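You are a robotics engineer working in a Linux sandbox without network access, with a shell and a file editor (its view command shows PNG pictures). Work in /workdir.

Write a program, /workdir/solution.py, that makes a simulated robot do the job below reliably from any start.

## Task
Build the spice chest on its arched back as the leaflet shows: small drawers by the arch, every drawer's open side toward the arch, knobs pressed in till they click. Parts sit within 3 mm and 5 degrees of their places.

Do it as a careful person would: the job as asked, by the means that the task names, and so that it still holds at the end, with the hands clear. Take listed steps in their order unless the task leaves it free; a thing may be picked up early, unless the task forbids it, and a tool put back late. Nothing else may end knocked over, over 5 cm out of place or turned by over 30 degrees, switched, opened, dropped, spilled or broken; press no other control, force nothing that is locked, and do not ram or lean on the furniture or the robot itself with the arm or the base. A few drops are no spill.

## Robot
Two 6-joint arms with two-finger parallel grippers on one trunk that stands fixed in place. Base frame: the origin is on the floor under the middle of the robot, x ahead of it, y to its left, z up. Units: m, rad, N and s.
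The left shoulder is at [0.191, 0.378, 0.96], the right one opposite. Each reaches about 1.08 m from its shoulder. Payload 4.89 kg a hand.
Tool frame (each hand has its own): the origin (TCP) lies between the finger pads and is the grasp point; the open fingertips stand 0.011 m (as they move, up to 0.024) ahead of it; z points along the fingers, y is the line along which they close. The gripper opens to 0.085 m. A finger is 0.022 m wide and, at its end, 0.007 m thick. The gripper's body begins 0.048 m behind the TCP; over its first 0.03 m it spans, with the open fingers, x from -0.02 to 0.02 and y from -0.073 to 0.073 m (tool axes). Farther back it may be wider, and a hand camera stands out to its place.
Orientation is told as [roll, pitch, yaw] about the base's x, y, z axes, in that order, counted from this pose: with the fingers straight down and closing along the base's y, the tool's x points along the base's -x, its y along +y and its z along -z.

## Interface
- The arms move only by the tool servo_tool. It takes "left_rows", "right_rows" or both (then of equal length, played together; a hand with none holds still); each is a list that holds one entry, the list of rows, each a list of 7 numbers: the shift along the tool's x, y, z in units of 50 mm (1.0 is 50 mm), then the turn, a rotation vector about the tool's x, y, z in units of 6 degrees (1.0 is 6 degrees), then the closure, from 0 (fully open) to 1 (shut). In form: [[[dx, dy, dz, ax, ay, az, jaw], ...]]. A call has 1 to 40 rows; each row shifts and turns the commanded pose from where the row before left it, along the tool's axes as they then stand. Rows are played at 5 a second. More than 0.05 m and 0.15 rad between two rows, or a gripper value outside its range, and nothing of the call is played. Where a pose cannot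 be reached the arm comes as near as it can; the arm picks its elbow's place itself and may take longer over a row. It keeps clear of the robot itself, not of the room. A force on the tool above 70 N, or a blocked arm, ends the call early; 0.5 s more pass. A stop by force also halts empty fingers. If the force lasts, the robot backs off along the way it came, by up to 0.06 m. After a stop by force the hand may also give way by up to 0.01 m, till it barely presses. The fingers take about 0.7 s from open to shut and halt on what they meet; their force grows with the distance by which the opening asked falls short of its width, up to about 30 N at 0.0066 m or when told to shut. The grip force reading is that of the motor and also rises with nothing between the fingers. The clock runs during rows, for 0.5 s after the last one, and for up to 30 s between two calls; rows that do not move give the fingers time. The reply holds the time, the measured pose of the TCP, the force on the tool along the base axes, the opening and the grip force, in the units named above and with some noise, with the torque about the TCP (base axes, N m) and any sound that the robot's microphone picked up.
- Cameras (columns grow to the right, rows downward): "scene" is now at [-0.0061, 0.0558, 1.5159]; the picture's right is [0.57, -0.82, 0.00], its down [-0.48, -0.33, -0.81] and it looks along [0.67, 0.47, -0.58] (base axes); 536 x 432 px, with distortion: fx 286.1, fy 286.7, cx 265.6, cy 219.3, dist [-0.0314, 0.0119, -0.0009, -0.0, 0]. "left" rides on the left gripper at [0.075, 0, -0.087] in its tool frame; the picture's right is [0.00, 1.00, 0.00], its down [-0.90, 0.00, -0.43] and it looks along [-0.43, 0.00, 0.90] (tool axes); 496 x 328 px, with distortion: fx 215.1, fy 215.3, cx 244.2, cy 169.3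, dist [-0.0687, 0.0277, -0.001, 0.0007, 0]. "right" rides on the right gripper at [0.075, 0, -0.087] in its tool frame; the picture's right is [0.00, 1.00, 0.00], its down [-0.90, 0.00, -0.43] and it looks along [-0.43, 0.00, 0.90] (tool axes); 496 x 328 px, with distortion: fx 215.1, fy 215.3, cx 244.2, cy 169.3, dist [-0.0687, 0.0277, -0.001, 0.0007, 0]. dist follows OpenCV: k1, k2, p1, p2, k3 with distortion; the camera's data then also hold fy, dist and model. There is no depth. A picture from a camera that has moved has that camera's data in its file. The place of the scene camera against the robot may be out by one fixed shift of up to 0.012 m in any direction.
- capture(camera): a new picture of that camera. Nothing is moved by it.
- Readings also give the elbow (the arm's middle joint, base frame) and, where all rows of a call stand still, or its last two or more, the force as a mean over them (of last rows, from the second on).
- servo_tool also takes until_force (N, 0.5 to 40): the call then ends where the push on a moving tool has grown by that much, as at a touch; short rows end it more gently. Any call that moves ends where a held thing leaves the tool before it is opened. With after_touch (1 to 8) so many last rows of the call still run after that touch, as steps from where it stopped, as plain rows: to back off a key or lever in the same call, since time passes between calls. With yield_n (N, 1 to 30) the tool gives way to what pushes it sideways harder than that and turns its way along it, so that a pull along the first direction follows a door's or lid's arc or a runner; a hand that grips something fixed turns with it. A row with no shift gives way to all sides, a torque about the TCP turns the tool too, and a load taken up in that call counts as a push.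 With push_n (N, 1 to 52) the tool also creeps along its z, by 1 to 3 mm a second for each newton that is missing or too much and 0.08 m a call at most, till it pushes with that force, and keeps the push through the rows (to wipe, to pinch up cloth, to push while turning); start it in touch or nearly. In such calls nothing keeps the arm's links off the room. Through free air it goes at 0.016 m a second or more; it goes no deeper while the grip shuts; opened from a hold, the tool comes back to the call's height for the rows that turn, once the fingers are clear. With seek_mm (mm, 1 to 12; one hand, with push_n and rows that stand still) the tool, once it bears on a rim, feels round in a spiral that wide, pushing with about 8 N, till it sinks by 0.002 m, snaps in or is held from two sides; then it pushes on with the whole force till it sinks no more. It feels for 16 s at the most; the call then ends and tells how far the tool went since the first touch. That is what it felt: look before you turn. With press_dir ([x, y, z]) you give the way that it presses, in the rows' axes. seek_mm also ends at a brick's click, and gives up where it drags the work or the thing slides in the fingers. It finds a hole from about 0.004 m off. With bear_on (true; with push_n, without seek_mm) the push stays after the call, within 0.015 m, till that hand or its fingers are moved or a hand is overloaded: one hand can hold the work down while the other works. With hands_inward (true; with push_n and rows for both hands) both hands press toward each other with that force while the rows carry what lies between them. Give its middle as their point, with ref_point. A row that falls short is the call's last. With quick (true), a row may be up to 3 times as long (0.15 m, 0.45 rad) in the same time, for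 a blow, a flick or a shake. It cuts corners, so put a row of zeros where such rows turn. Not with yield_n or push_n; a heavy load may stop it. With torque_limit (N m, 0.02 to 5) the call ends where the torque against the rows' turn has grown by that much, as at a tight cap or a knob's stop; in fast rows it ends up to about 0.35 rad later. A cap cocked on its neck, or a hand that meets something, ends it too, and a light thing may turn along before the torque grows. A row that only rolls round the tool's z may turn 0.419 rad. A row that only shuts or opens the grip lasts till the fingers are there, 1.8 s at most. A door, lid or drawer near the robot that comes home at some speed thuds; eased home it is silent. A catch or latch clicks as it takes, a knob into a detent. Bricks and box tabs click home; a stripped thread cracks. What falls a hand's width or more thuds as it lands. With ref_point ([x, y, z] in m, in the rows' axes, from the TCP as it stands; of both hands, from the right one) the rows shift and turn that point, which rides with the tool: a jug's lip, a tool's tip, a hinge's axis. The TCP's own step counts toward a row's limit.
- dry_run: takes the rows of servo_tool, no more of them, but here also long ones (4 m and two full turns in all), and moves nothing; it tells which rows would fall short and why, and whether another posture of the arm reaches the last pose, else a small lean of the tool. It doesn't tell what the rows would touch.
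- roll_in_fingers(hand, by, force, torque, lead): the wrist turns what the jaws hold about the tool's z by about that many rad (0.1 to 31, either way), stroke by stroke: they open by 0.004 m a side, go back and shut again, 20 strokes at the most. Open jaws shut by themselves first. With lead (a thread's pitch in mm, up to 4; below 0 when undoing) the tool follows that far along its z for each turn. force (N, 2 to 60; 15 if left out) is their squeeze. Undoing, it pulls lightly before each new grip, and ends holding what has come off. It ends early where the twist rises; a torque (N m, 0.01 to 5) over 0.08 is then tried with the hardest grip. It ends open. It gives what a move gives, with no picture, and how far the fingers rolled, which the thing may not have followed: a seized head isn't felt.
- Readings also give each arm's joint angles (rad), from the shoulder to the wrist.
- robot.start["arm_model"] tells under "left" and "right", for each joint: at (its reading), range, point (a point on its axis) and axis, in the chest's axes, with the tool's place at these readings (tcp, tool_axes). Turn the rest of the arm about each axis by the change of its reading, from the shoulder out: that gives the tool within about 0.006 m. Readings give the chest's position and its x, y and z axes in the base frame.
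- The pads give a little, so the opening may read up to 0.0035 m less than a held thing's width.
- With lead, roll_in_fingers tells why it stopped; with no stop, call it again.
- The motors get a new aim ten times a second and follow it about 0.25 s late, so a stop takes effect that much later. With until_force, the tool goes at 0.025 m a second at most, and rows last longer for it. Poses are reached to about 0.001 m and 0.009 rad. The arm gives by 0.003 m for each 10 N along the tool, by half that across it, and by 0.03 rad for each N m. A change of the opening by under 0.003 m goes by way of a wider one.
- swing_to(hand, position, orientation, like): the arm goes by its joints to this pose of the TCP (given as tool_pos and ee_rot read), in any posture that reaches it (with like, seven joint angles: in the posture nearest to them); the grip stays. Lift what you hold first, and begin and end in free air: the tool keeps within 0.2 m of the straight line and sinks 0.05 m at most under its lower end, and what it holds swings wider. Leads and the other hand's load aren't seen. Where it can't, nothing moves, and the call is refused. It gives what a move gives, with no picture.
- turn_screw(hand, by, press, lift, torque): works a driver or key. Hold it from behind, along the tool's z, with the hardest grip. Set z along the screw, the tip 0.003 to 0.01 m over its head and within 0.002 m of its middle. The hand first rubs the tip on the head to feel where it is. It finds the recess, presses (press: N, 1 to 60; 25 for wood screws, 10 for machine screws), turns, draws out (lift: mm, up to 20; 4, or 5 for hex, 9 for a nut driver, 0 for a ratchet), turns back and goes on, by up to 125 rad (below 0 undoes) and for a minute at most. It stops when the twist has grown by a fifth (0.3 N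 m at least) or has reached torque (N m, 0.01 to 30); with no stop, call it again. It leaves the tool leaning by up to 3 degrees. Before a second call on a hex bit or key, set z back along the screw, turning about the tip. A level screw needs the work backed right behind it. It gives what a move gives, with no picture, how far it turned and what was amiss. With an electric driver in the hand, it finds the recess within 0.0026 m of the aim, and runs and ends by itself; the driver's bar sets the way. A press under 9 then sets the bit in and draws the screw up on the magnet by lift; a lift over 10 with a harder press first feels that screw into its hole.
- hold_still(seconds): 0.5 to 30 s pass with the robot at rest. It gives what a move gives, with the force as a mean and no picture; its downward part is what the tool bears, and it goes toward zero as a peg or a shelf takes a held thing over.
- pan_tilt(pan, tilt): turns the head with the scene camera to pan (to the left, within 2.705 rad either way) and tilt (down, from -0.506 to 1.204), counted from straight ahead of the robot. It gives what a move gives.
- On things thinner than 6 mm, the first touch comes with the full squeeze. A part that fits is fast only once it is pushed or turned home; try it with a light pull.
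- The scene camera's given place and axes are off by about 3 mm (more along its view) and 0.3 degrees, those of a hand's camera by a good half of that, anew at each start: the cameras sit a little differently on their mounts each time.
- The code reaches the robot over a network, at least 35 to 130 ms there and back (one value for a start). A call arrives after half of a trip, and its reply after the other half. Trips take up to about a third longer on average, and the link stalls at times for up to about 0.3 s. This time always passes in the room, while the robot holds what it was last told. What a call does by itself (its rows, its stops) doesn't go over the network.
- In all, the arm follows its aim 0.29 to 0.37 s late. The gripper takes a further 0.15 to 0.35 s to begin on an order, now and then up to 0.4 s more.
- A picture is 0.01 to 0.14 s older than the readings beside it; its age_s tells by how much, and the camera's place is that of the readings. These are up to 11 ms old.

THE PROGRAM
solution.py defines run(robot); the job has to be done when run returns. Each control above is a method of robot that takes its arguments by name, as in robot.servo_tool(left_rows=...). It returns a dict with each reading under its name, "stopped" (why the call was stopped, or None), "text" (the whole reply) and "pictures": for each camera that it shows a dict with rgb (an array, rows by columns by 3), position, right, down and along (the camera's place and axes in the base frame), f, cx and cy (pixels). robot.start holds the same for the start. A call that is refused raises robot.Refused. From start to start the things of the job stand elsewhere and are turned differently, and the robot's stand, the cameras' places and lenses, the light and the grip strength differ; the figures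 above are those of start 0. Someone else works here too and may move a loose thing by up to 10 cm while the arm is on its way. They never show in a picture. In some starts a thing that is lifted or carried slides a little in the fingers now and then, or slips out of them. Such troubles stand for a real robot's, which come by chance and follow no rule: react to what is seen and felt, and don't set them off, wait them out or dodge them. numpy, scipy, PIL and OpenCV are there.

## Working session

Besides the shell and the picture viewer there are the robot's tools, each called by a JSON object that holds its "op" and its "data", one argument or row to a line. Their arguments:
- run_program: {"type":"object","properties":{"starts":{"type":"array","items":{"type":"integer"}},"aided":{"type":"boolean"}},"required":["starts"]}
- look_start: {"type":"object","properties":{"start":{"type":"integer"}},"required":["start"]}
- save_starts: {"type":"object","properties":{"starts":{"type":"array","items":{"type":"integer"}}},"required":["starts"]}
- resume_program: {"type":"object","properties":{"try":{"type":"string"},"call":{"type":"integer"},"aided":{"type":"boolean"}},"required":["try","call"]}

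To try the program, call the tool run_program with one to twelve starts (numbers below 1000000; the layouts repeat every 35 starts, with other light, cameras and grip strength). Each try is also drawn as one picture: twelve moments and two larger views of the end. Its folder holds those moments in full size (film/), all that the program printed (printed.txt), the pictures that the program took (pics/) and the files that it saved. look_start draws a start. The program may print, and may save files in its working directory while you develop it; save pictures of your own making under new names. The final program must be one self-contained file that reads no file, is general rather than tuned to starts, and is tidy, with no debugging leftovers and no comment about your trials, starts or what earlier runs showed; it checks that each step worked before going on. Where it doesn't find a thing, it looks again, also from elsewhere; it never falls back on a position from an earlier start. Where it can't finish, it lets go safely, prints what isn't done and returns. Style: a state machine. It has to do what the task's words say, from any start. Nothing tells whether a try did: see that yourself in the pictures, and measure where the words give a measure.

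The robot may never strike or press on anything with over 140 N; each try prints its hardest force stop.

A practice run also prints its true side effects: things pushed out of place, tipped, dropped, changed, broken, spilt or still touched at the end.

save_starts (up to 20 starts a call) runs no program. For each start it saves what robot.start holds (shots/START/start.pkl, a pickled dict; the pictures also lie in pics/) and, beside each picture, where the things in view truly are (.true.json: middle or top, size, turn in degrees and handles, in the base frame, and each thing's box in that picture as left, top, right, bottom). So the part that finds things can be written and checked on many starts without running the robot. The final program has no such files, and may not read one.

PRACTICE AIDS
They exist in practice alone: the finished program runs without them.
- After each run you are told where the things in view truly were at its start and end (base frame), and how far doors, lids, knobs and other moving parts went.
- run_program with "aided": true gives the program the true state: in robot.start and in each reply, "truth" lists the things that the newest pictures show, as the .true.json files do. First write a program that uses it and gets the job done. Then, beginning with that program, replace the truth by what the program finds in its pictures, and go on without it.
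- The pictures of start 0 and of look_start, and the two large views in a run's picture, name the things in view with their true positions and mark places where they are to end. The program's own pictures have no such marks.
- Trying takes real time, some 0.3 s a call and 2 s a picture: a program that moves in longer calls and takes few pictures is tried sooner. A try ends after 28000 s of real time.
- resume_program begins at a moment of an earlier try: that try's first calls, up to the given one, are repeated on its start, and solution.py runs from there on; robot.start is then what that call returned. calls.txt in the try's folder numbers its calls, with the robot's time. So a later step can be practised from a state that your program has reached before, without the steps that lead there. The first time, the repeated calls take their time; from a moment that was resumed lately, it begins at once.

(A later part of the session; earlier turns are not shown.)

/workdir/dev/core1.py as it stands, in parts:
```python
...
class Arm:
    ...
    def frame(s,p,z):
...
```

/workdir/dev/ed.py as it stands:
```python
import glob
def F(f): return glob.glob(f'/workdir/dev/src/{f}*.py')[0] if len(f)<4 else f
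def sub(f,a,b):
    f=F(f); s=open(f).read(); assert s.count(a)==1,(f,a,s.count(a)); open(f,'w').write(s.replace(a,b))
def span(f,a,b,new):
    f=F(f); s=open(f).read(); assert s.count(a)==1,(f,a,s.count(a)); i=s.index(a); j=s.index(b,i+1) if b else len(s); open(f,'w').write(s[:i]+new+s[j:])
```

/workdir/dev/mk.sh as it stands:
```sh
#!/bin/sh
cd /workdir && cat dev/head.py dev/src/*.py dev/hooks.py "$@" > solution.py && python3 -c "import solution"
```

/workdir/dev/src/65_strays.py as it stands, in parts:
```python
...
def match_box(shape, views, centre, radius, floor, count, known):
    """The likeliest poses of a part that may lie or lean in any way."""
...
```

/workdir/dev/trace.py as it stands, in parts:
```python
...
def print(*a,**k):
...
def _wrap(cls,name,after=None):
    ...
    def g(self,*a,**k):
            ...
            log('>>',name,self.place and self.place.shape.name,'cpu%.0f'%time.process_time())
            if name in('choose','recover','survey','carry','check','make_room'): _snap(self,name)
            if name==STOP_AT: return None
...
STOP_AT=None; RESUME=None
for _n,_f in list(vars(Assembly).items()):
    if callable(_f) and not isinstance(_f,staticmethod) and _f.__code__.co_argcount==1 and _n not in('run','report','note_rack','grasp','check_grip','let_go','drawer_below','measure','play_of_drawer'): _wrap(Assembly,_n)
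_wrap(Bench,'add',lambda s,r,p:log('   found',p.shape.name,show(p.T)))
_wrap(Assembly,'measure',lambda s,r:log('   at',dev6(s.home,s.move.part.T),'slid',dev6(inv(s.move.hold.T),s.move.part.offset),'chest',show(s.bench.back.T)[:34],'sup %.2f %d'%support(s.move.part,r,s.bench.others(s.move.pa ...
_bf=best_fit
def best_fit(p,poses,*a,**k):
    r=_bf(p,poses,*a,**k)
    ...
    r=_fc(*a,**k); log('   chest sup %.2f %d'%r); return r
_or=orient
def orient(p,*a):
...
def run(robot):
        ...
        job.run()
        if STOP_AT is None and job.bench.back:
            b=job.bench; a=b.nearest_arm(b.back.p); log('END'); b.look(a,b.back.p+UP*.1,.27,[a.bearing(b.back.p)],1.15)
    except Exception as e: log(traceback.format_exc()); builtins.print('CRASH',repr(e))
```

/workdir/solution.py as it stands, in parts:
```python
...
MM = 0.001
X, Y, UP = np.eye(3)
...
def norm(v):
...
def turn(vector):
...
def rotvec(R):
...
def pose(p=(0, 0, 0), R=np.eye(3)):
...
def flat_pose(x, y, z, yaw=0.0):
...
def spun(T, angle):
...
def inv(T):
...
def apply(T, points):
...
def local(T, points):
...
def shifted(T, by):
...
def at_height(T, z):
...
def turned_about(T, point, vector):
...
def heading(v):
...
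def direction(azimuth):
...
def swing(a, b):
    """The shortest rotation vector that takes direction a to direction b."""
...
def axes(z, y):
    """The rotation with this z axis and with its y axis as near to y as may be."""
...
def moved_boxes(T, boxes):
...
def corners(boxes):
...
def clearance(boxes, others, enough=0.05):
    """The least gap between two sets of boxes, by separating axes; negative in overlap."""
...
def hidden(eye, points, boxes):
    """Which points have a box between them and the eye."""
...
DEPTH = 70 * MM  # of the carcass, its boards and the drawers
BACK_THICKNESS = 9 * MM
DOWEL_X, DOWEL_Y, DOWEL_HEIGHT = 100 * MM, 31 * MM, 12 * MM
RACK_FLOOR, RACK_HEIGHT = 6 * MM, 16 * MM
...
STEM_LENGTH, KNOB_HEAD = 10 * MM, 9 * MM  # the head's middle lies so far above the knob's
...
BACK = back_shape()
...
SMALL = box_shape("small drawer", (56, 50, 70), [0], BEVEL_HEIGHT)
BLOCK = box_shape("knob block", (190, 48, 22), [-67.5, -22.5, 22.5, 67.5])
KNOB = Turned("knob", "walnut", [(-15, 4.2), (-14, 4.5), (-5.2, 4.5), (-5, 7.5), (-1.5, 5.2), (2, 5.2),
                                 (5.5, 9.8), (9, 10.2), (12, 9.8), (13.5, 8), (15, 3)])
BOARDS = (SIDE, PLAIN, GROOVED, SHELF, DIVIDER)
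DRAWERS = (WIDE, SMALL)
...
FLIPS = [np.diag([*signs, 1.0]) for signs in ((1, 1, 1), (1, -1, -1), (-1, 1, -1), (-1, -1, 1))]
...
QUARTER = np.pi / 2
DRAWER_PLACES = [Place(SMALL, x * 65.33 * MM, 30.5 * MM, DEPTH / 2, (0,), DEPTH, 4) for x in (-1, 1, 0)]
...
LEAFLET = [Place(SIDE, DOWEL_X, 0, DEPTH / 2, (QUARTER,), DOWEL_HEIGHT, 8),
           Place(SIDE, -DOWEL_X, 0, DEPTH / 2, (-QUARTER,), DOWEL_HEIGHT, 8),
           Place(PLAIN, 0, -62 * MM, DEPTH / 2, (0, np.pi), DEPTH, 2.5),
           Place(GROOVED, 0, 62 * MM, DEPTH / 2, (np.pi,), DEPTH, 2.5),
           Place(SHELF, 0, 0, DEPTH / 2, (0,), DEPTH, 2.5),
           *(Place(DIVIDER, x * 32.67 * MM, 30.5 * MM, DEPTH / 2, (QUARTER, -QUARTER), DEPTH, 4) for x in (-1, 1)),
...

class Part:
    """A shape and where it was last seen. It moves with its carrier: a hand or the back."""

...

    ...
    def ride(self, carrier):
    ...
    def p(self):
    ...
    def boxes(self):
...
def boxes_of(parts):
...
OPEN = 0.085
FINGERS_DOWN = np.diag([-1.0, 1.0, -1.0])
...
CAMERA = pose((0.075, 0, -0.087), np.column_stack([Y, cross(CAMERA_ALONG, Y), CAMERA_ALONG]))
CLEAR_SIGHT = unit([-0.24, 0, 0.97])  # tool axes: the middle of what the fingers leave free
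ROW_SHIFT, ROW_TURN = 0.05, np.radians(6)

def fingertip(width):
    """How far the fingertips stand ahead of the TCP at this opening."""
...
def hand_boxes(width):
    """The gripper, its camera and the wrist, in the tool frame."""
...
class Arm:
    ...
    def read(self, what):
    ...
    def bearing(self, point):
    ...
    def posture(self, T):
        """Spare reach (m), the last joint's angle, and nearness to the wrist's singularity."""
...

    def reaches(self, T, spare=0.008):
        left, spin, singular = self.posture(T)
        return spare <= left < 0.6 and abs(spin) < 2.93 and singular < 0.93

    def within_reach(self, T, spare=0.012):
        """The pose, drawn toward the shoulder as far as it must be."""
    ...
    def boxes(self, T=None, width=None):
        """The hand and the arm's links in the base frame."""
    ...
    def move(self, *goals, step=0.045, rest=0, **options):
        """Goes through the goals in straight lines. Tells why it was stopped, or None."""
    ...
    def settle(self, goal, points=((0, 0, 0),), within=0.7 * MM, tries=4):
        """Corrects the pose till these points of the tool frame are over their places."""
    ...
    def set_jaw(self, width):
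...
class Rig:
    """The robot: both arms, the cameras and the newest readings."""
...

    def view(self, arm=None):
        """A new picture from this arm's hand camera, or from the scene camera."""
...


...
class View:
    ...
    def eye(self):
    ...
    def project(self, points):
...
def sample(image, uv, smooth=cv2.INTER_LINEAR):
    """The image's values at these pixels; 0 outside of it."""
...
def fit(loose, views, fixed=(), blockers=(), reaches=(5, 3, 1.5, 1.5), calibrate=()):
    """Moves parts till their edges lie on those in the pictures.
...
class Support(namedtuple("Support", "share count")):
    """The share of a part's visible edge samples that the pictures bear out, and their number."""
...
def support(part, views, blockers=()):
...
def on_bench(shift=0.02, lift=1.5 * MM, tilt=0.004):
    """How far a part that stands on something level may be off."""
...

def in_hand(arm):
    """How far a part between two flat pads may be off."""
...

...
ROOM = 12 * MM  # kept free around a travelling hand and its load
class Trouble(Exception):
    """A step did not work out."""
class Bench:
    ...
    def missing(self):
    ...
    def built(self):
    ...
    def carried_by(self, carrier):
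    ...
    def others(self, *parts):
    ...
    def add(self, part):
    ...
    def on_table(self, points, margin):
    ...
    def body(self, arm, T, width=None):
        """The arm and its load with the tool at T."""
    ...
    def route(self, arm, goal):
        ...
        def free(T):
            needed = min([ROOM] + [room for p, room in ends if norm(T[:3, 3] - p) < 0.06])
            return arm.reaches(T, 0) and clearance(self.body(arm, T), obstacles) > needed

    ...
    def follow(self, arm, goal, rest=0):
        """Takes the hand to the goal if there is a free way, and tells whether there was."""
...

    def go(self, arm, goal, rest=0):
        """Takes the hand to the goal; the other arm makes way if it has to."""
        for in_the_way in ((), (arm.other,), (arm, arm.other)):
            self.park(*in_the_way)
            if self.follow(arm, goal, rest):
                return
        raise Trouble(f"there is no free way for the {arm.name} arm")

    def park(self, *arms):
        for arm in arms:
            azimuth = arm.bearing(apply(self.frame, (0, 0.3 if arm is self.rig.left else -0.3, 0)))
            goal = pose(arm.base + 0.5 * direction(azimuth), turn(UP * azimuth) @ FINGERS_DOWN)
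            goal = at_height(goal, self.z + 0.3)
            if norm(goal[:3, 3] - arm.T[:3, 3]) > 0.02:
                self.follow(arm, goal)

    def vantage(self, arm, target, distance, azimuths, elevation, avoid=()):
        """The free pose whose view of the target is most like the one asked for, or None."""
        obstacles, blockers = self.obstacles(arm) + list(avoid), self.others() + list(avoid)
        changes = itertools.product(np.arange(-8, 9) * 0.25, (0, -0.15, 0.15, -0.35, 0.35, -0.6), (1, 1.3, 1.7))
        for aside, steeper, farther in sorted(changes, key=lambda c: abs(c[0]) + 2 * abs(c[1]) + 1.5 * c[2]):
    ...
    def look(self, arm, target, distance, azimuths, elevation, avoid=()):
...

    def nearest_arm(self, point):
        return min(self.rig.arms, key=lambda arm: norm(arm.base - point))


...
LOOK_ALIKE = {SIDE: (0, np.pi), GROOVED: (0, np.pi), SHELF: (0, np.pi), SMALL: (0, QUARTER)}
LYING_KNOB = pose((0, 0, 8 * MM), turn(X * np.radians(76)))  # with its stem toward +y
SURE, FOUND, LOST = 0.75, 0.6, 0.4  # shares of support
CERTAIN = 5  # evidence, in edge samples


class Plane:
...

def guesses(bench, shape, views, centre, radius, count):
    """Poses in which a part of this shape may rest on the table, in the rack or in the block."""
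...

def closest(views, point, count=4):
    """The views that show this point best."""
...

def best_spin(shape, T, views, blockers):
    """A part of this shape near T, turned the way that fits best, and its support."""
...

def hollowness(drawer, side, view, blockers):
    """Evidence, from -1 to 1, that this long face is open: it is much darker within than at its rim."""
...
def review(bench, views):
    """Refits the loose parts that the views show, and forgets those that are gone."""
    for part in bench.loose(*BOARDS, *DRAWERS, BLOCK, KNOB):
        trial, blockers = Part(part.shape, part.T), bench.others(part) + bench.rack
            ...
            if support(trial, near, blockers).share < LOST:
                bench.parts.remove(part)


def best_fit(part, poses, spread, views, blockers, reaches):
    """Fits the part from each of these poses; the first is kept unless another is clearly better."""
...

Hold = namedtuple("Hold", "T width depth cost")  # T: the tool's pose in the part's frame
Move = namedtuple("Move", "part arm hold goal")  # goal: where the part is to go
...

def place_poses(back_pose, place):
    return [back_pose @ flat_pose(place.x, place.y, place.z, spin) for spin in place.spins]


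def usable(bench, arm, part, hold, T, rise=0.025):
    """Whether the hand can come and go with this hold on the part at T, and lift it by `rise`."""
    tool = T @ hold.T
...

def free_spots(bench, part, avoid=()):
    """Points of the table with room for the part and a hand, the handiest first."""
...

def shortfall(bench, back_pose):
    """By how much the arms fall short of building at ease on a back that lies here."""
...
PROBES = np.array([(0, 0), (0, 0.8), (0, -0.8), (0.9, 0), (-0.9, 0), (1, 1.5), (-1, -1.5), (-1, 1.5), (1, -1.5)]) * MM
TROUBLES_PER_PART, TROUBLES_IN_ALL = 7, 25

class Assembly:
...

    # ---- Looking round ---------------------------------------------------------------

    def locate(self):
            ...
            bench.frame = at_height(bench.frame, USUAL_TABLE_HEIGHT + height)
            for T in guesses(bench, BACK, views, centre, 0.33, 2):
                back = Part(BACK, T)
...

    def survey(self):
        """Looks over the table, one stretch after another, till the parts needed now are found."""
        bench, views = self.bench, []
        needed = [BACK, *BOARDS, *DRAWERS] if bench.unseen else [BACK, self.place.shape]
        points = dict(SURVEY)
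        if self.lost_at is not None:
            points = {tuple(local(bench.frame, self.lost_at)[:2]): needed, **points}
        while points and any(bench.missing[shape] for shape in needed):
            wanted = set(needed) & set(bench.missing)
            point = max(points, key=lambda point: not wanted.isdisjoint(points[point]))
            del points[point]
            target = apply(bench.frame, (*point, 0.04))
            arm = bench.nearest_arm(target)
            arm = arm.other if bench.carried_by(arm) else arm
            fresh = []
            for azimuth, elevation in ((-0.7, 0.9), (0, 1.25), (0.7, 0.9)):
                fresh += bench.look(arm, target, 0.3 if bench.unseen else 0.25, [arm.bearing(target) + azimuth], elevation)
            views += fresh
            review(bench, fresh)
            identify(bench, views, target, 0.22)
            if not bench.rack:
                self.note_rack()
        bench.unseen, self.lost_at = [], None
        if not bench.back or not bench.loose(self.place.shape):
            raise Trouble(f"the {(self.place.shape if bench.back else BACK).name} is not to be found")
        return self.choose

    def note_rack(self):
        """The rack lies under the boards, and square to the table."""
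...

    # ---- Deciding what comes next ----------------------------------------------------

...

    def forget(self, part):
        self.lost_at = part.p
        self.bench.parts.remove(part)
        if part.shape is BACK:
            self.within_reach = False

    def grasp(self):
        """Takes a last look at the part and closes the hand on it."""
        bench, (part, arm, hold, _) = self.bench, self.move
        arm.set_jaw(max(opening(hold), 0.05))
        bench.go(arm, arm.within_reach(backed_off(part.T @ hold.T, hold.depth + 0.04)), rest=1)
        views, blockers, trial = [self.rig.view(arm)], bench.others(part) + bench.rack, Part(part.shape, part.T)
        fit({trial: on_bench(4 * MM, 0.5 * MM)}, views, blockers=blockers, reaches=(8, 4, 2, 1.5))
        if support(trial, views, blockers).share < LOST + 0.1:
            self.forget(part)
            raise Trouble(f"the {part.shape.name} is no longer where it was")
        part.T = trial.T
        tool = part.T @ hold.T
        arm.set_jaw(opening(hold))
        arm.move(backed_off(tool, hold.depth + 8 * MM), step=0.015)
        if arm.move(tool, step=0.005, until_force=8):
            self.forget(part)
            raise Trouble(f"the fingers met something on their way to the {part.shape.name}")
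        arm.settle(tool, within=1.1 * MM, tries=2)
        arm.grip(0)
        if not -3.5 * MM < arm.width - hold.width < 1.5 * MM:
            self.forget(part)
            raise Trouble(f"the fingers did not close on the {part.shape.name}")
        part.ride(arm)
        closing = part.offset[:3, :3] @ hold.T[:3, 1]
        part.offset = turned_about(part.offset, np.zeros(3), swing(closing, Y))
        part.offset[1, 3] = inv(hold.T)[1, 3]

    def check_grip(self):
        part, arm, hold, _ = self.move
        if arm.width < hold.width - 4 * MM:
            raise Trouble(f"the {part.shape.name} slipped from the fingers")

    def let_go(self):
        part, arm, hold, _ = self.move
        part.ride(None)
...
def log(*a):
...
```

View /workdir/v/a.png

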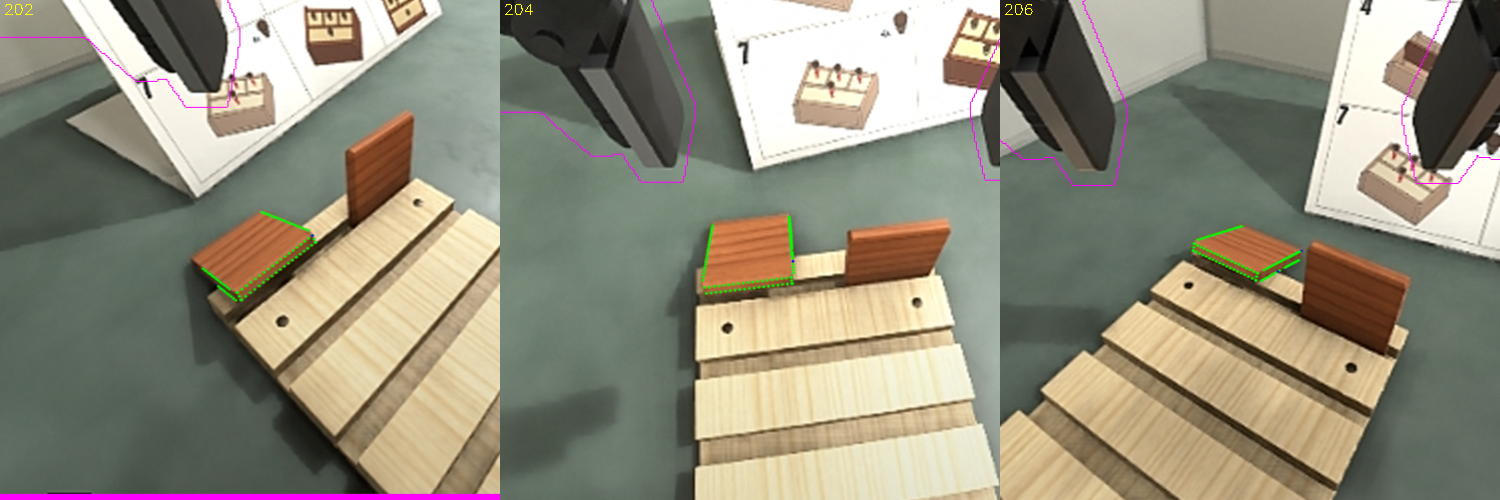

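```bash
cd /workdir && python3 - <<'E'
exec(open('dev/ed.py').read())
# ---- arms
sub('30','''    def reaches(self, T, spare=0.008):
        left, spin, singular = self.posture(T)
        return spare <= left < 0.6 and abs(spin) < 2.93 and singular < 0.93
''','''    def reaches(self, T, spare=0.008, askew=0.8):
        left, spin, singular = self.posture(T)
        return spare <= left < 0.5 and abs(spin) < 2.93 and singular < askew
''')
sub('30','''    def view(self, arm=None):''','''    def views(self):
        return [self.view(arm) for arm in self.arms]

    def view(self, arm=None):''')
# ---- fitting
sub('50','''def in_hand(arm):''','''def anyhow():
    """How far a part that lies or leans in any way may be off."""
    return on_bench(0.02, 0.02, 0.2)


def in_hand(arm):''')
# ---- bench
sub('60','return arm.reaches(T, 0) and','return arm.reaches(T, 0, 0.88) and')
span('60','    def go(self','    def vantage','''    def go(self, arm, goal, rest=0):
        """Takes the hand to the goal; empty hands draw back first if they have to."""
        for in_the_way in ((), (arm.other,), (arm, arm.other)):
            self.park(*(hand for hand in in_the_way if not self.carried_by(hand)))
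            if self.follow(arm, goal, rest):
                return
        raise Trouble(f"there is no free way for the {arm.name} arm")

    def park(self, *arms):
        """Takes each hand to its own side; one with a load stays over the table."""
        for arm in arms:
            point = apply(self.frame, (-0.05, 0.3 if arm is self.rig.left else -0.3, 0.2))
            goal = pose(point, turn(UP * arm.bearing(point)) @ FINGERS_DOWN)
            if not self.carried_by(arm):
                goal = at_height(pose(arm.base - 0.5 * goal[:3, 0], goal[:3, :3]), self.z + 0.3)
            if norm(goal[:3, 3] - arm.T[:3, 3]) > 0.02:
                self.follow(arm, arm.within_reach(goal))

''')
sub('60','''        obstacles, blockers = self.obstacles(arm) + list(avoid), self.others() + list(avoid)
''','''        avoid = list(avoid) + (arm.other.boxes() if self.carried_by(arm.other) else [])
        obstacles, blockers = self.obstacles(arm) + avoid, self.others() + avoid
''')
sub('60','''    def nearest_arm(self, point):
        return min(self.rig.arms, key=lambda arm: norm(arm.base - point))
''','''    def look_round(self, target, distance, askew):
        """Views of the target from three sides."""
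        arm, views = self.free_arm(target), []
        if norm((arm.other.T[:3, 3] - target)[:2]) < 0.2:
            self.park(arm.other)
        for azimuth, elevation in ((-0.7, 0.9), (0, 1.25), (0.7, 0.9)):
            views += self.look(arm, target, distance, [arm.bearing(target) + azimuth + askew], elevation)
        return views

    def nearest_arm(self, point):
        return min(self.rig.arms, key=lambda arm: norm(arm.base - point))

    def free_arm(self, point):
        arm = self.nearest_arm(point)
        return arm.other if self.carried_by(arm) else arm
''')
# ---- finding
sub('70','''LYING_KNOB = pose((0, 0, 8 * MM), turn(X * np.radians(76)))  # with its stem toward +y
''','''STANDING_KNOB = pose((0, 0, 15 * MM))
SUNK_KNOB = pose((0, 0, 15 * MM - STEM_LENGTH))
LYING_KNOB = pose((0, 0, 8 * MM), turn(X * np.radians(76)))  # with its stem toward +y
UPTURNED_KNOB = pose((0, 0, 15 * MM), turn(X * np.pi))
''')
span('70','def guesses(','def closest','''def knob_guesses(bench, views, centre, radius, count):
    """Poses in which a knob may stand or lie, on the table or on top of something."""
    taken = bench.others()
    solid = boxes_of(part for part in bench.parts if part.shape is not KNOB) + bench.rack
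    floors = {0, 2 * BLOCK.half[2]} | (set() if bench.unseen else {BACK_THICKNESS, RACK_HEIGHT, BACK_THICKNESS + DEPTH})
    for floor, rest in itertools.product(floors, (STANDING_KNOB, SUNK_KNOB, LYING_KNOB, UPTURNED_KNOB)):
        if floor < 0.02 and rest is SUNK_KNOB:
            continue
        head = apply(rest, UP * KNOB_HEAD)
        for point, tail in match_heads(views, centre, radius, bench.z + floor + head[2], count, taken):
            borne = hidden(point, [point - UP * (head[2] + 4 * MM)], solid)[0]
            if borne or not floor or (rest is SUNK_KNOB and bench.missing[BLOCK]):
                yield flat_pose(*point[:2], bench.z + floor, tail - QUARTER) @ shifted(rest, -head * (1, 1, 0))


def guesses(bench, shape, views, centre, radius, count):
    """Poses in which a part of this shape may be, each with how far it may be off."""
    if shape is KNOB:
        return [(T, on_bench()) for T in knob_guesses(bench, views, centre, radius, count)]
    height = BACK_THICKNESS if shape is BACK else shape.half[2] + RACK_FLOOR * (shape in BOARDS)
    found = [(T, on_bench()) for T in match_outline(shape, views, centre, radius, bench.z + height, count, bench.others())]
    if shape in BOARDS + DRAWERS and not bench.unseen:
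        found += [(T, anyhow()) for T in match_box(shape, views, centre, radius, bench.z, 2 * count, bench.parts)]
    return found


''')
span('70','def best_spin(','def hollowness','''def best_spin(shape, T, spread, views, blockers):
    """A part of this shape near T, turned the way that fits best, and its support."""
    rated = []
    for spin in LOOK_ALIKE.get(shape, (0,)):
        part = Part(shape, spun(T if T[2, 2] > 0 or shape is KNOB else T @ FLIPS[2], spin))
        fit({part: spread}, views, blockers=blockers, reaches=(3, 1.5))
        rated.append((part, support(part, views, blockers)))
    return max(rated, key=lambda pair: pair[1].score)


def identify(bench, views, centre, radius):
    """Adds to the bench the missing parts that the views show near the centre."""
    for family in FAMILIES:
        shapes = [shape for shape in family for _ in range(bench.missing[shape])]
        if not shapes:
            continue
        rated, blockers = [], bench.others() + bench.rack
        for T, spread in guesses(bench, shapes[0], closest(views, centre), centre, radius, len(shapes) + 2):
            rough, near = Part(shapes[0], T), closest(views, T[:3, 3])
            fit({rough: spread}, near, blockers=blockers, reaches=(5, 2.5))
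            if sum(sample(view.free, view.project(corners(rough.boxes))).mean() for view in near) > 1.7:
                kinds = {shape: best_spin(shape, rough.T, spread, near, blockers) for shape in set(shapes)}
                rated.append((*max(kinds.values(), key=lambda pair: pair[1].score), kinds))
        found = {}
        for part, seen, kinds in sorted(rated, key=lambda entry: -entry[1].score):
            if seen.share > FOUND and seen.score > 10 and not overlaps(part, bench.parts + list(found)):
                found[part] = [kinds[shape] for shape in shapes]
        table = list(found.values())
        scores = np.reshape([[seen.score for _, seen in row] for row in table], (-1, len(shapes)))
        for row, column in zip(*linear_sum_assignment(-scores)):
            part = table[row][column][0]
            bench.add(part)
            orient(part, closest(views, part.p), bench.others(part) + bench.rack)


def overlaps(part, parts):
    for other in parts:
        allowed = 12 * MM if (part.shape is KNOB) != (other.shape is KNOB) else 7 * MM
        if clearance(part.boxes[:1], other.boxes[:1]) < -allowed:
            return True
    return False


''')
span('70','def best_fit(',None,'''def best_fit(part, poses, spread, views, blockers):
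    """Fits the part from each of these poses; the first is kept unless another is clearly better."""
    best = None
    for T, reaches in [(poses[0], (2.5, 1.5))] + [(T, (7, 3.5, 1.5)) for T in poses]:
        trial = Part(part.shape, T)
        fit({trial: spread}, views, blockers=blockers, reaches=reaches)
        seen = support(trial, views, blockers)
        if best is None:
            best = seen.score + 3 + 0.02 * seen.count, seen, trial.T
            continue
        if seen.score > best[0]:
            best = seen.score, seen, trial.T
        if best[1].share > SURE:
            break
    return best[1:]


def fit_in_hand(bench, part, views):
    """Fits a held part, which may have slid or swung between the pads. Gives its support."""
    arm = part.carrier
    slides = itertools.product((0, -0.012, 0.012), (0, 0.01), (0, -0.1, 0.1, -0.22, 0.22))
    poses = [arm.T @ pose((x, 0, z), turn(Y * pitch)) @ part.offset for x, z, pitch in slides]
    seen, T = best_fit(part, poses[:1] if part.shape is KNOB else poses, in_hand(arm), views, bench.others(part))
    if seen.share > LOST:
        part.T = T
    return seen


def fit_chest(bench, views, loose=None, reaches=(6, 3, 1.5, 1.5)):
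    """Fits the chest as far as it is built, and these parts with it. Gives its support."""
    back, loose = bench.back, loose or {}
    back.T = flat_pose(*back.p[:2], bench.z + BACK_THICKNESS, heading(back.T[:3, 0]))
    fixed = [part for part in bench.built if part not in loose]
    fit({**loose, back: on_bench(4 * MM, 0.3 * MM, 0.001)}, views, fixed, bench.others(back, *fixed, *loose), reaches)
    shares, counts = np.array([support(part, views, bench.others(part)) for part in [back] + fixed]).T
    return Support(shares @ counts / (counts.sum() + 1), counts.sum())


def find_chest(bench, views):
    """Fits the chest where it was, or wherever it has been moved to. Gives its support."""
    back, rated = bench.back, []
    for T in [back.T] + match_outline(BACK, views, back.p, 0.15, back.p[2], 3, []):
        back.T = T
        rated.append((fit_chest(bench, views), back.T))
    seen, back.T = max(rated, key=lambda pair: max(pair[0].share, LOST))
    return seen


def stands_proud(bench, part, place, views):
    """How far a part that was built in stands above its place, or None if it is not there."""
    home = min(place_poses(bench.back.T, place), key=lambda T: norm(rotvec(inv(T) @ part.T)))
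    ends = part.shape.half * [(-1, 0, 1), (1, 0, 1)]
    poses = [shifted(home, UP * height) for height in np.arange(0, place.entry, 8 * MM)]
    if part.shape.half[0] > 0.05:
        poses += [home @ pose(UP * ends[1, 0] * abs(pitch), turn(Y * pitch)) for pitch in np.linspace(-0.42, 0.42, 8)]
    seen, T = best_fit(part, poses, on_bench(2 * MM, 2 * MM, 0.015), views, bench.others(part))
    off = local(home, apply(T, ends)) - ends
    if seen.share < 0.8 * LOST or norm(off.mean(0)[:2]) > 4 * MM or np.ptp(off[:, 2]) > 0.02:
        return None
    high = off[:, 2].max()
    part.T = T if high > SEATED else home
    return high


''')
sub('70','''CERTAIN = 5  # evidence, in edge samples
''','''CERTAIN = 5  # evidence, in edge samples
SEATED = 2 * MM  # a part that seems to stand no higher than this is home
''')
sub('20','''class Part:
''','''def place_poses(back_pose, place):
    return [back_pose @ flat_pose(place.x, place.y, place.z, spin) for spin in place.spins]


class Part:
''')
# ---- grasps
span('80','Hold = namedtuple','def shortfall','''# T: the tool's pose in the part's frame; play: by how much the width may differ
Hold = namedtuple("Hold", "T width depth cost play")
Grip = namedtuple("Grip", "part arm hold")
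SLACK = 18 * MM  # by which the fingers open wider than a part
STAND_OFF = 0.04  # from where a hand takes a last look at a part


def holds_about(pad, approach, closing, width, depth, tilts, cost=0.0, play=2 * MM):
    """Holds with the pads' middles at `pad` and the hand leaning about the line of closing."""
    holds = []
    for tilt, sign in itertools.product({*tilts, *(-t for t in tilts)}, (1, -1)):
        z = turn(closing * tilt) @ approach
        T = pose(pad + z * (depth / 2 - fingertip(width)), axes(z, sign * closing))
        holds.append(Hold(T, width, depth, cost + abs(tilt), play))
    return holds


@functools.lru_cache(maxsize=None)
def building_holds(shape):
    """Holds from above, with which the part can go into its place."""
    if shape is KNOB:
        return [hold for a in np.arange(8) * np.pi / 8
                for depth, tilts in ((14 * MM, (0, 0.19, 0.38, 0.57)), (9 * MM, (0.8, 0.95, 1.1)))
                for hold in holds_about(UP * KNOB_HEAD, -UP, direction(a), 20.5 * MM, depth, tilts)]
    depth = 12 * MM if shape in DRAWERS else 28 * MM
    pad = UP * (DEPTH - depth) / 2
    return [hold for closing in ((Y, X) if shape is SMALL else (Y,))
            for hold in holds_about(pad, -UP, closing, 2 * shape.half @ closing, depth, np.arange(5) * 0.14)]


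@functools.lru_cache(maxsize=None)
def any_holds(shape):
    """Holds from all sides, for a part that cannot be taken from above."""
    holds = list(building_holds(shape))
    if shape is KNOB:
        for a, (rest, height, tilts) in itertools.product(np.arange(8) * np.pi / 8, (
                (LYING_KNOB, 7 * MM, (0, 0.12)), (LYING_KNOB, 10 * MM, (0.2, 0.4)), (UPTURNED_KNOB, 21 * MM, (0.7, 0.9)))):
            width = 15 * MM if rest is UPTURNED_KNOB else (20 + 10 * np.sin(a)) * MM
            pad = np.array([0, -5 * MM * np.cos(a) ** 2 * (rest is LYING_KNOB), height])
            holds += [hold._replace(T=inv(rest) @ hold.T)
                      for hold in holds_about(pad, -UP, direction(a), width, 8 * MM, tilts, 30 * width, 8 * MM)]
        return holds
    for (closing, axis, along), sign in itertools.product(itertools.permutations(np.eye(3)), (1, -1)):
        width, through, span = 2 * shape.half @ closing, 2 * shape.half @ axis, max(0, shape.half @ along - 12 * MM)
        if width < OPEN - 0.01:
            shifts = np.linspace(-span, span, 1 + 2 * int(np.ceil(span / 0.03)))
            for depth, shift in itertools.product({min(through - 2 * MM, 18 * MM), min(through - 4 * MM, 10 * MM)}, shifts):
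                pad = along * shift - sign * axis * (through - depth) / 2
                holds += holds_about(pad, sign * axis, closing, width, depth, (0, 0.3, 0.6), 0.5 + 3 * abs(shift) - 20 * depth)
    return holds


def opening(hold):
    return min(OPEN, hold.width + SLACK)


def backed_off(T, by):
    return T @ pose((0, 0, -by))


def release_height(shape, offset, width):
    """How far above home a part is let go: the fingers cannot follow a drawer into the chest."""
    if shape not in DRAWERS:
        return 0.0
    return DEPTH / 2 + 2 * MM - local(offset, corners(hand_boxes(round(width, 3))))[:, 2].min()


def usable(bench, grip, T, rise=0.025):
    """Whether the hand can come and go with this grip on the part at T, and lift it by `rise`."""
    part, arm, hold = grip
    tool = T @ hold.T
    poses = [tool, backed_off(tool, hold.depth + 8 * MM), shifted(tool, UP * rise)]
    if not all(arm.reaches(at, 0.006) for at in poses):
        return False
    obstacles = bench.obstacles(arm, [part])
    return all(clearance(arm.boxes(at, width), obstacles, 0.01) > 1.2 * MM
               for at, width in zip([tool] + poses, (hold.width, opening(hold), opening(hold), hold.width)))


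def awkwardness(bench, arm, tool):
    """Grows with a stretched arm, a wound-up wrist, and a hand that juts toward the far side."""
    spare, spin, _ = arm.posture(tool)
    outward = tool[:3, :3].T @ bench.frame[:3, 0]
    return 4 * max(0, 0.03 - spare) + 0.3 * max(0, abs(spin) - 2.5) + 0.03 * (outward[0] + abs(outward[1]))


def grips(bench, part, holds):
    """The grips with which the part can be taken as it lies, the easiest first."""
    def cost(grip):
        return grip.hold.cost + awkwardness(bench, grip.arm, part.T @ grip.hold.T) + 0.1 * norm(grip.arm.base - part.p)

    downward = [hold for hold in holds if (part.T @ hold.T)[2, 2] < -0.1]
    options = [Grip(part, arm, hold) for arm in bench.rig.arms for hold in downward]
    return (grip for grip in sorted(options, key=cost) if usable(bench, grip, part.T))


def best_goal(bench, grip, goals, height=0.0, rise=0.025):
    """The easiest of the goals over which the part can be let go at this height, or None."""
    goals = sorted(goals, key=lambda T: awkwardness(bench, grip.arm, T @ grip.hold.T))
    return next((T for T in goals if usable(bench, grip, shifted(T, UP * height), rise)), None)


def goal_in_chest(bench, grip, place):
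    """The pose in which the part can be put into its place with this grip, or None."""
    part, _, hold = grip
    height = release_height(part.shape, inv(hold.T), hold.width) + MM
    if abs(hold.T[0, 3]) > 0.03 or hold.T[2, 2] > -0.3 or hold.play > 3 * MM or height > 0.04:
        return None
    return best_goal(bench, grip, place_poses(bench.back.T, place), height, place.entry + 0.016 - height)


def goal_on_table(bench, grip, spots):
    """The pose in which the part can be left on the first of these spots that will do, or None."""
    heights = (0, 8 * MM) if grip.part.shape is KNOB else (0,)
    goals = (best_goal(bench, grip, poses, height) for poses in spots for height in heights)
    return next((goal for goal in goals if goal is not None), None)


def swept(hold):
    """The room that a hand takes up as it comes to this hold, in the part's frame."""
    stages = ((0, hold.width), (0, opening(hold)), (hold.depth + STAND_OFF, opening(hold)))
    return [box for by, width in stages for box in moved_boxes(backed_off(hold.T, by), hand_boxes(round(width, 3)))]


def meeting_poses(bench, left, right):
    """Poses over the table for a part that the left and the right hand hold in these ways."""
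    left, right = (backed_off(hold.T, 0.25)[:3, 3] for hold in (left, right))
    between = axes(-UP, Y) @ axes(1e-6 - left - right, left - right).T
    for height, x, pitch, roll, yaw in itertools.product(
            (0.17, 0.25), (-0.08, -0.14), (-0.5, 0, -1, -1.5), (0, 0.5, -0.5), (0, 0.5, -0.5)):
        yield bench.frame @ pose((x, 0, height), turn(UP * yaw) @ turn(X * roll) @ turn(Y * pitch) @ between)


def handover(bench, grip, place):
    """Where to hold the part up, and the grip with which the other hand takes it to its place; or None."""
    part, giver, hold = grip
    taken = swept(hold)
    for other in sorted(building_holds(part.shape), key=lambda other: other.cost) if part.shape is not KNOB else ():
        onward = Grip(part, giver.other, other)
        if clearance(taken, swept(other), 0.01) < 6 * MM or goal_in_chest(bench, onward, place) is None:
            continue
        for T in meeting_poses(bench, *((hold, other) if giver is bench.rig.left else (other, hold))):
            if all(arm.reaches(backed_off(T @ own.T, by), 0.02) for _, arm, own in (grip, onward) for by in (0, 0.07)):
                a, b = (arm.boxes(T @ own.T, opening(own)) for _, arm, own in (grip, onward))
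                if min(clearance(a[-LINKS:], b), clearance(a, b[-LINKS:]),
                       clearance(a + b + Part(part.shape, T).boxes, bench.obstacles(giver, [part]))) > 2 * ROOM:
                    return T, onward
    return None


def free_spots(bench, part, avoid=()):
    """Spots of the table with room for the part and a hand, the handiest first, each as its resting poses."""
    taken = bench.others(part) + bench.rack + list(avoid)
    size = np.array([part.shape.half[1], part.shape.half[0], 0.1])
    arm, spots, chosen = bench.nearest_arm(part.p), [], []
    for x, y in itertools.product(np.arange(-0.12, 0.2, 0.02), np.arange(-0.6, 0.5, 0.02)):
        T = bench.frame @ pose((x, y, 0))
        if bench.on_table(corners([(T, size)]), 0.04 if part.shape is KNOB else -0.02):
            room = clearance([(T, size)], taken, 0.07)
            if room > 0.02:
                spots.append((abs(norm(T[:3, 3] - arm.base) - 0.7) + 0.2 * norm(T[:3, 3] - part.p) - 5 * room, T))
    for _, T in sorted(spots, key=lambda spot: spot[0]):
        if len(chosen) < 6 and all(norm(T[:3, 3] - other[:3, 3]) > 0.05 for other in chosen):
            chosen.append(T)
    return [resting_poses(part.shape, spot) for spot in chosen]


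def resting_poses(shape, spot):
    """Ways to leave a part on a spot from which it is easy to take again."""
    if shape is KNOB:
        rests = [STANDING_KNOB] + [flat_pose(0, 0, 0, yaw - QUARTER) @ LYING_KNOB for yaw in (0, 0.6, -0.6)]
        return [spun(spot @ rest, roll) for rest in rests for roll in np.arange(16) * np.pi / 8]
    yaws = np.arange(4) * QUARTER if shape is SMALL else (QUARTER, -QUARTER)
    return [spot @ flat_pose(0, 0, shape.half[2], yaw) for yaw in yaws]


''')
sub('30','''ROW_SHIFT, ROW_TURN''','''LINKS = 6  # the last of an arm's boxes, which stand for its links
ROW_SHIFT, ROW_TURN''')
# ---- job
span('90','TROUBLES_PER_PART, TROUBLES_IN_ALL = 7, 25','    # ---- Looking round','''TROUBLES_PER_GRIP, TROUBLES_PER_PART, TROUBLES_IN_ALL = 3, 10, 40


class Assembly:
    def __init__(self, robot):
        self.rig = Rig(robot)
        self.bench = Bench(self.rig)
        self.done = {}  # the part that was put in each place
        self.unclicked = set()  # knobs that are in their holes but were not heard to click
        self.proud = None  # the place whose part is not down yet
        self.lost = []  # parts to be looked for, where they last were
        self.grip = None  # the grip that is to be taken next
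        self.held = None  # the grip that is in force
        self.goal = None  # where the held part goes next
        self.seat = None  # the pose that it is to have in the chest's frame
        self.spots = []  # where it may be put down
        self.within_reach = self.in_doubt = self.given_up = False
        self.troubles, self.troubles_with_grip = Counter(), 0

    @property
    def place(self):
        return next((place for place in LEAFLET if place not in self.done), None)

    @property
    def askew(self):
        """By how much to look from another side than at the last attempt."""
        return (0, 0.4, -0.4)[self.troubles[self.place] % 3]

    def run(self):
        state = self.locate
        while state:
            try:
                state = state()
            except (Trouble, self.rig.robot.Refused) as trouble:
                print(f"{state.__name__}: {trouble}")
                state = self.after_trouble(state)
        self.report()

    def after_trouble(self, state):
        """The state that follows a step that did not work out."""
        if state == self.withdraw:
            return None
        if self.given_up:
            return self.withdraw
        self.count_trouble()
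        return self.recover if len(self.bench.outline) else self.locate

    def count_trouble(self):
        self.troubles[self.place] += 1
        self.troubles_with_grip += 1
        if self.troubles[self.place] > TROUBLES_PER_PART or sum(self.troubles.values()) > TROUBLES_IN_ALL:
            self.given_up = True

    def report(self):
        left = Counter(place.shape.name for place in LEAFLET if place not in self.done or place is self.proud)
        if left:
            print("Not done: " + ", ".join(f"{count} x {name}" for name, count in left.items()))
        else:
            print("Not done: the last check of the chest." if self.in_doubt else "The spice chest is built.")

''')
sub('90','for T in guesses(bench, BACK, views, centre, 0.33, 2):','for T, _ in guesses(bench, BACK, views, centre, 0.33, 2):')
span('90','    def survey(self):','    def note_rack','''    def survey(self):
        """Looks over the table, one stretch after another, till the parts needed now are found."""
        bench, views = self.bench, []
        needed = {BACK, self.place.shape, *(part.shape for part in self.lost), *(BOARDS + DRAWERS if bench.unseen else ())}
        points = {**{tuple(local(bench.frame, part.p)[:2]): (part.shape,) for part in self.lost}, **SURVEY}
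        last_seen = local(bench.frame, self.lost[0].p)[:2] if self.lost else None
        while points and needed & set(bench.missing):
            if self.lost:
                point = min(points, key=lambda point: norm(point - last_seen))
            else:
                point = max(points, key=lambda point: bool(needed & set(bench.missing) & set(points[point])))
            del points[point]
            target = apply(bench.frame, (*point, 0.04))
            fresh = bench.look_round(target, 0.3 if bench.unseen else 0.25, self.askew)
            if fresh:
                views += fresh
                self.lost += review(bench, fresh)
                identify(bench, views, target, 0.22)
            if not bench.rack:
                self.note_rack()
        bench.unseen = []
        if not bench.back or not bench.loose(self.place.shape):
            raise Trouble(f"the {(self.place.shape if bench.back else BACK).name} is not to be found")
        self.lost = []
        return self.choose

''')
sub('70','''    """Refits the loose parts that the views show, and forgets those that are gone."""
''','''    """Forgets the loose parts that the views show to be gone, and gives them."""
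    gone = []
''')
sub('70','''                bench.parts.remove(part)
''','''                bench.parts.remove(part)
                gone.append(part)
    return gone
''')
span('90','    # ---- Deciding what comes next',None,'''    def forget(self, part):
        """Takes a part off the bench, to be looked for anew."""
        part.ride(None)
        self.bench.parts.remove(part)
        self.lost.append(part)
        if part.shape is BACK:
            self.within_reach = False

    # ---- Deciding what comes next ----------------------------------------------------

    def choose(self):
        """Sees to what is most pressing; the leaflet's next step comes last."""
        bench = self.bench
        if self.in_doubt and not self.given_up:
            return self.inspect
        if self.held:
            return self.dispatch
        if self.place is None or self.given_up:
            return self.withdraw
        if self.lost or bench.unseen or not bench.back or not bench.loose(self.place.shape):
            return self.survey
        return self.select if self.within_reach else self.make_room

    def select(self):
        """Picks out the next part and a grip: one to build with, else one to hand it over or lay it anew."""
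        bench, place = self.bench, self.place
        parts = sorted(bench.loose(place.shape), key=lambda part: local(bench.frame, part.p)[0])
        chest = bench.back.boxes + boxes_of(bench.built)
        parts = [part for part in parts if clearance(part.boxes, chest) < 3 * MM] or parts
        spots = functools.lru_cache(maxsize=None)(lambda part: free_spots(bench, part))
        plans = ((building_holds, lambda grip: goal_in_chest(bench, grip, place)),
                 (any_holds, lambda grip: handover(bench, grip, place)),
                 (any_holds, lambda grip: goal_on_table(bench, grip, spots(grip.part))))
        for plan, part in itertools.product(plans, parts):
            holds, onward = plan
            for grip in grips(bench, part, holds(part.shape)):
                if onward(grip) is not None:
                    self.grip, self.spots = grip, [[part.T]] * (plan is not plans[-1]) + spots(part)
                    return self.pick
        self.forget(parts[0])
        raise Trouble(f"there is no way to grip the {place.shape.name}")

    def dispatch(self):
        """Sends the held part to its place if this grip allows it, else to the other hand or to the table."""
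        bench, grip, place = self.bench, self.held, self.place
        wanted = self.within_reach and place.shape is grip.part.shape and not self.given_up
        if wanted and self.troubles_with_grip < TROUBLES_PER_GRIP:
            goal = goal_in_chest(bench, grip, place)
            if goal is not None:
                self.seat = inv(bench.back.T) @ goal
                return self.carry
            meeting = handover(bench, grip, place)
            if meeting:
                self.goal, self.grip = meeting
                return self.hand_over
        self.goal = goal_on_table(bench, grip, self.spots)
        if self.goal is None:
            self.troubles_with_grip = 0
            raise Trouble(f"there is no room to put the {grip.part.shape.name} down")
        return self.set_down

    def make_room(self):
        """Clears the way along which the back is to be drawn within reach."""
        bench, back = self.bench, self.bench.back
        self.goal, way, in_the_way = work_place(bench)
        for part in in_the_way:
            self.spots = free_spots(bench, part, way)
            for self.grip in grips(bench, part, any_holds(part.shape)):
                if goal_on_table(bench, self.grip, self.spots) is not None:
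                    return self.pick
        if in_the_way:
            self.forget(in_the_way[0])
            raise Trouble(f"the {in_the_way[0].shape.name} is in the way and cannot be put aside")
        if norm(self.goal[:3, 3] - back.p) < 0.02:
            self.within_reach = True
            return self.choose
        depth = DOWEL_HEIGHT - 3 * MM
        holds = [hold for x in (-DOWEL_X, DOWEL_X) for hold in holds_about(
            np.array([x, 0, DOWEL_HEIGHT - depth / 2]), -UP, Y, 2 * DOWEL_Y + 6 * MM, depth, (0, 0.12, 0.24))]
        for self.grip in grips(bench, back, holds):
            if usable(bench, self.grip, self.goal):
                return self.draw_near
        self.forget(back)
        raise Trouble("the back is out of reach")

    def draw_near(self):
        """Slides the back over the table by two of its dowels."""
        back, arm, _ = self.grip
        self.grasp()
        stopped = arm.move(at_height(self.goal @ inv(back.offset), arm.T[2, 3]), step=0.012)
        self.let_go()
        if stopped:
            self.forget(back)
            raise Trouble("the back did not come along")
        return self.choose

    # ---- Taking and leaving a part ---------------------------------------------------

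    def grasp(self):
        """Takes a last look at the part and closes the hand on it."""
        part, arm, hold = self.grip
        arm.set_jaw(max(opening(hold), 0.05))
        self.bench.go(arm, arm.within_reach(backed_off(part.T @ hold.T, hold.depth + STAND_OFF)), rest=1)
        try:
            self.last_look()
            self.close_in()
        except Trouble:
            if not part.carrier:
                self.forget(part)
            raise
        part.ride(arm)
        closing = part.offset[:3, :3] @ hold.T[:3, 1]
        part.offset = turned_about(part.offset, np.zeros(3), swing(closing, Y))
        part.offset[1, 3] = inv(hold.T)[1, 3]
        self.held, self.troubles_with_grip = Grip(part, arm, hold._replace(width=arm.width)), 0

    def last_look(self):
        bench, (part, arm, _) = self.bench, self.grip
        if part.carrier:
            seen = fit_in_hand(bench, part, self.rig.views())
        else:
            views, blockers = [self.rig.view(arm)], bench.others(part) + bench.rack
            seen, part.T = best_fit(part, [part.T], on_bench(4 * MM, 0.5 * MM), views, blockers)
        if seen.share < LOST + 0.1 and seen.count > 20:
            raise Trouble(f"the {part.shape.name} is no longer where it was")

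    def close_in(self):
        part, arm, hold = self.grip
        tool = part.T @ hold.T
        arm.set_jaw(opening(hold))
        arm.move(backed_off(tool, hold.depth + 8 * MM), step=0.015)
        if arm.move(tool, step=0.005, until_force=8) and norm(arm.T[:3, 3] - tool[:3, 3]) > 2 * MM:
            raise Trouble(f"the fingers met something on their way to the {part.shape.name}")
        arm.settle(tool, within=1.1 * MM, tries=2)
        arm.grip(0)
        if abs(arm.width + 0.5 * MM - hold.width) > hold.play + 0.5 * MM:
            raise Trouble(f"the fingers did not close on the {part.shape.name}")

    @property
    def slipped(self):
        return self.held.arm.width < 0.6 * self.held.hold.width

    def check_grip(self):
        if self.slipped:
            raise Trouble(f"the {self.held.part.shape.name} slipped from the fingers")

    def let_go(self):
        grip, self.held = self.held, None
        grip.part.ride(None)
        self.back_away(grip.arm, grip.hold.depth + 8 * MM)

    def back_away(self, arm, by):
        """Opens the fingers a little and draws the hand back, and upward too if the other one is clear."""
        arm.grip(min(OPEN, arm.width + 0.7 * SLACK))
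        clear = arm.within_reach(backed_off(arm.T, by), 0.003)
        above = arm.within_reach(shifted(clear, UP * 0.025))
        if clearance(arm.boxes(above), self.bench.body(arm.other, arm.other.T)) < 5 * MM:
            above = arm.within_reach(backed_off(clear, 0.025))
        arm.move(clear, above, step=0.012)

    def pick(self):
        arm = self.grip.arm
        self.grasp()
        arm.move(shifted(arm.T, UP * 0.025), step=0.008)
        self.check_grip()
        return self.dispatch

    def hand_over(self):
        """Holds the part up for the other hand, which takes it as it is to be built in."""
        part, giver, hold = self.held
        self.bench.go(giver, self.goal @ inv(part.offset), rest=1)
        self.check_grip()
        self.grasp()
        self.back_away(giver, hold.depth + 0.02)
        self.check_grip()
        self.bench.park(giver)
        return self.dispatch

    def set_down(self):
        """Leaves the held part on its spot, and looks how it came to lie."""
        part, arm, _ = self.held
        self.bench.go(arm, shifted(self.goal @ inv(part.offset), UP * 0.025))
        self.check_grip()
        arm.move(shifted(self.goal @ inv(part.offset), -UP * 4 * MM), step=0.002, until_force=3)
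        self.let_go()
        self.forget(part)
        self.count_trouble()
        return self.choose

    # ---- Building a part in ----------------------------------------------------------

    @property
    def home(self):
        """Where the held part belongs now; a knob goes where its drawer's hole was seen."""
        T = self.bench.back.T @ self.seat
        return shifted(T, (self.drawer_below.p - T[:3, 3]) * (1, 1, 0)) if self.drawer_below else T

    @property
    def drawer_below(self):
        return self.done[LEAFLET[LEAFLET.index(self.place) - len(DRAWER_PLACES)]] if self.place.shape is KNOB else None

    @property
    def height(self):
        return self.held.part.p[2] - self.home[2, 3]

    def tool_at(self, height, aside=(0, 0)):
        """The tool's pose that has the held part this high over its place."""
        return self.home @ pose((*aside, height)) @ inv(self.held.part.offset)

    def lower_to(self, height, step, force):
        """Lowers the held part till it is this high or bears with this force. Tells why it stopped, or None."""
        arm = self.held.arm
        stopped = arm.move(shifted(arm.T, UP * (height - self.height)), step=step, until_force=force)
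        self.check_grip()
        return stopped

    def carry(self):
        """Brings the part over its place."""
        self.bench.go(self.held.arm, self.tool_at(self.place.entry + 0.016))
        self.check_grip()
        self.rig.heard = ""
        return self.align

    def align(self):
        """Looks at the part and its place from two sides, and makes sure that it is the right way round."""
        bench, (part, arm, _) = self.bench, self.held
        facing = heading(arm.T[:3, 1] if part.shape is KNOB else self.home[:3, 1])
        askew = 0.6 if part.shape is KNOB else 0.5 * (part.shape is SMALL and abs(part.offset[1, 0]) > 0.5)
        azimuths = [facing + side + sign * (askew + self.askew) for side in (0, np.pi) for sign in (1, -1)]
        sight = dict(arm=arm.other, target=part.p - UP * (part.shape.half[2] - 5 * MM),
                     distance=0.17 + 0.5 * part.shape.half[0], elevation=0.35 if part.shape is KNOB else 0.55,
                     avoid=arm.boxes(self.tool_at(0), OPEN))
        T = bench.vantage(azimuths=azimuths, **sight)
        if T is None:
            raise Trouble("the other hand finds no view of the place")
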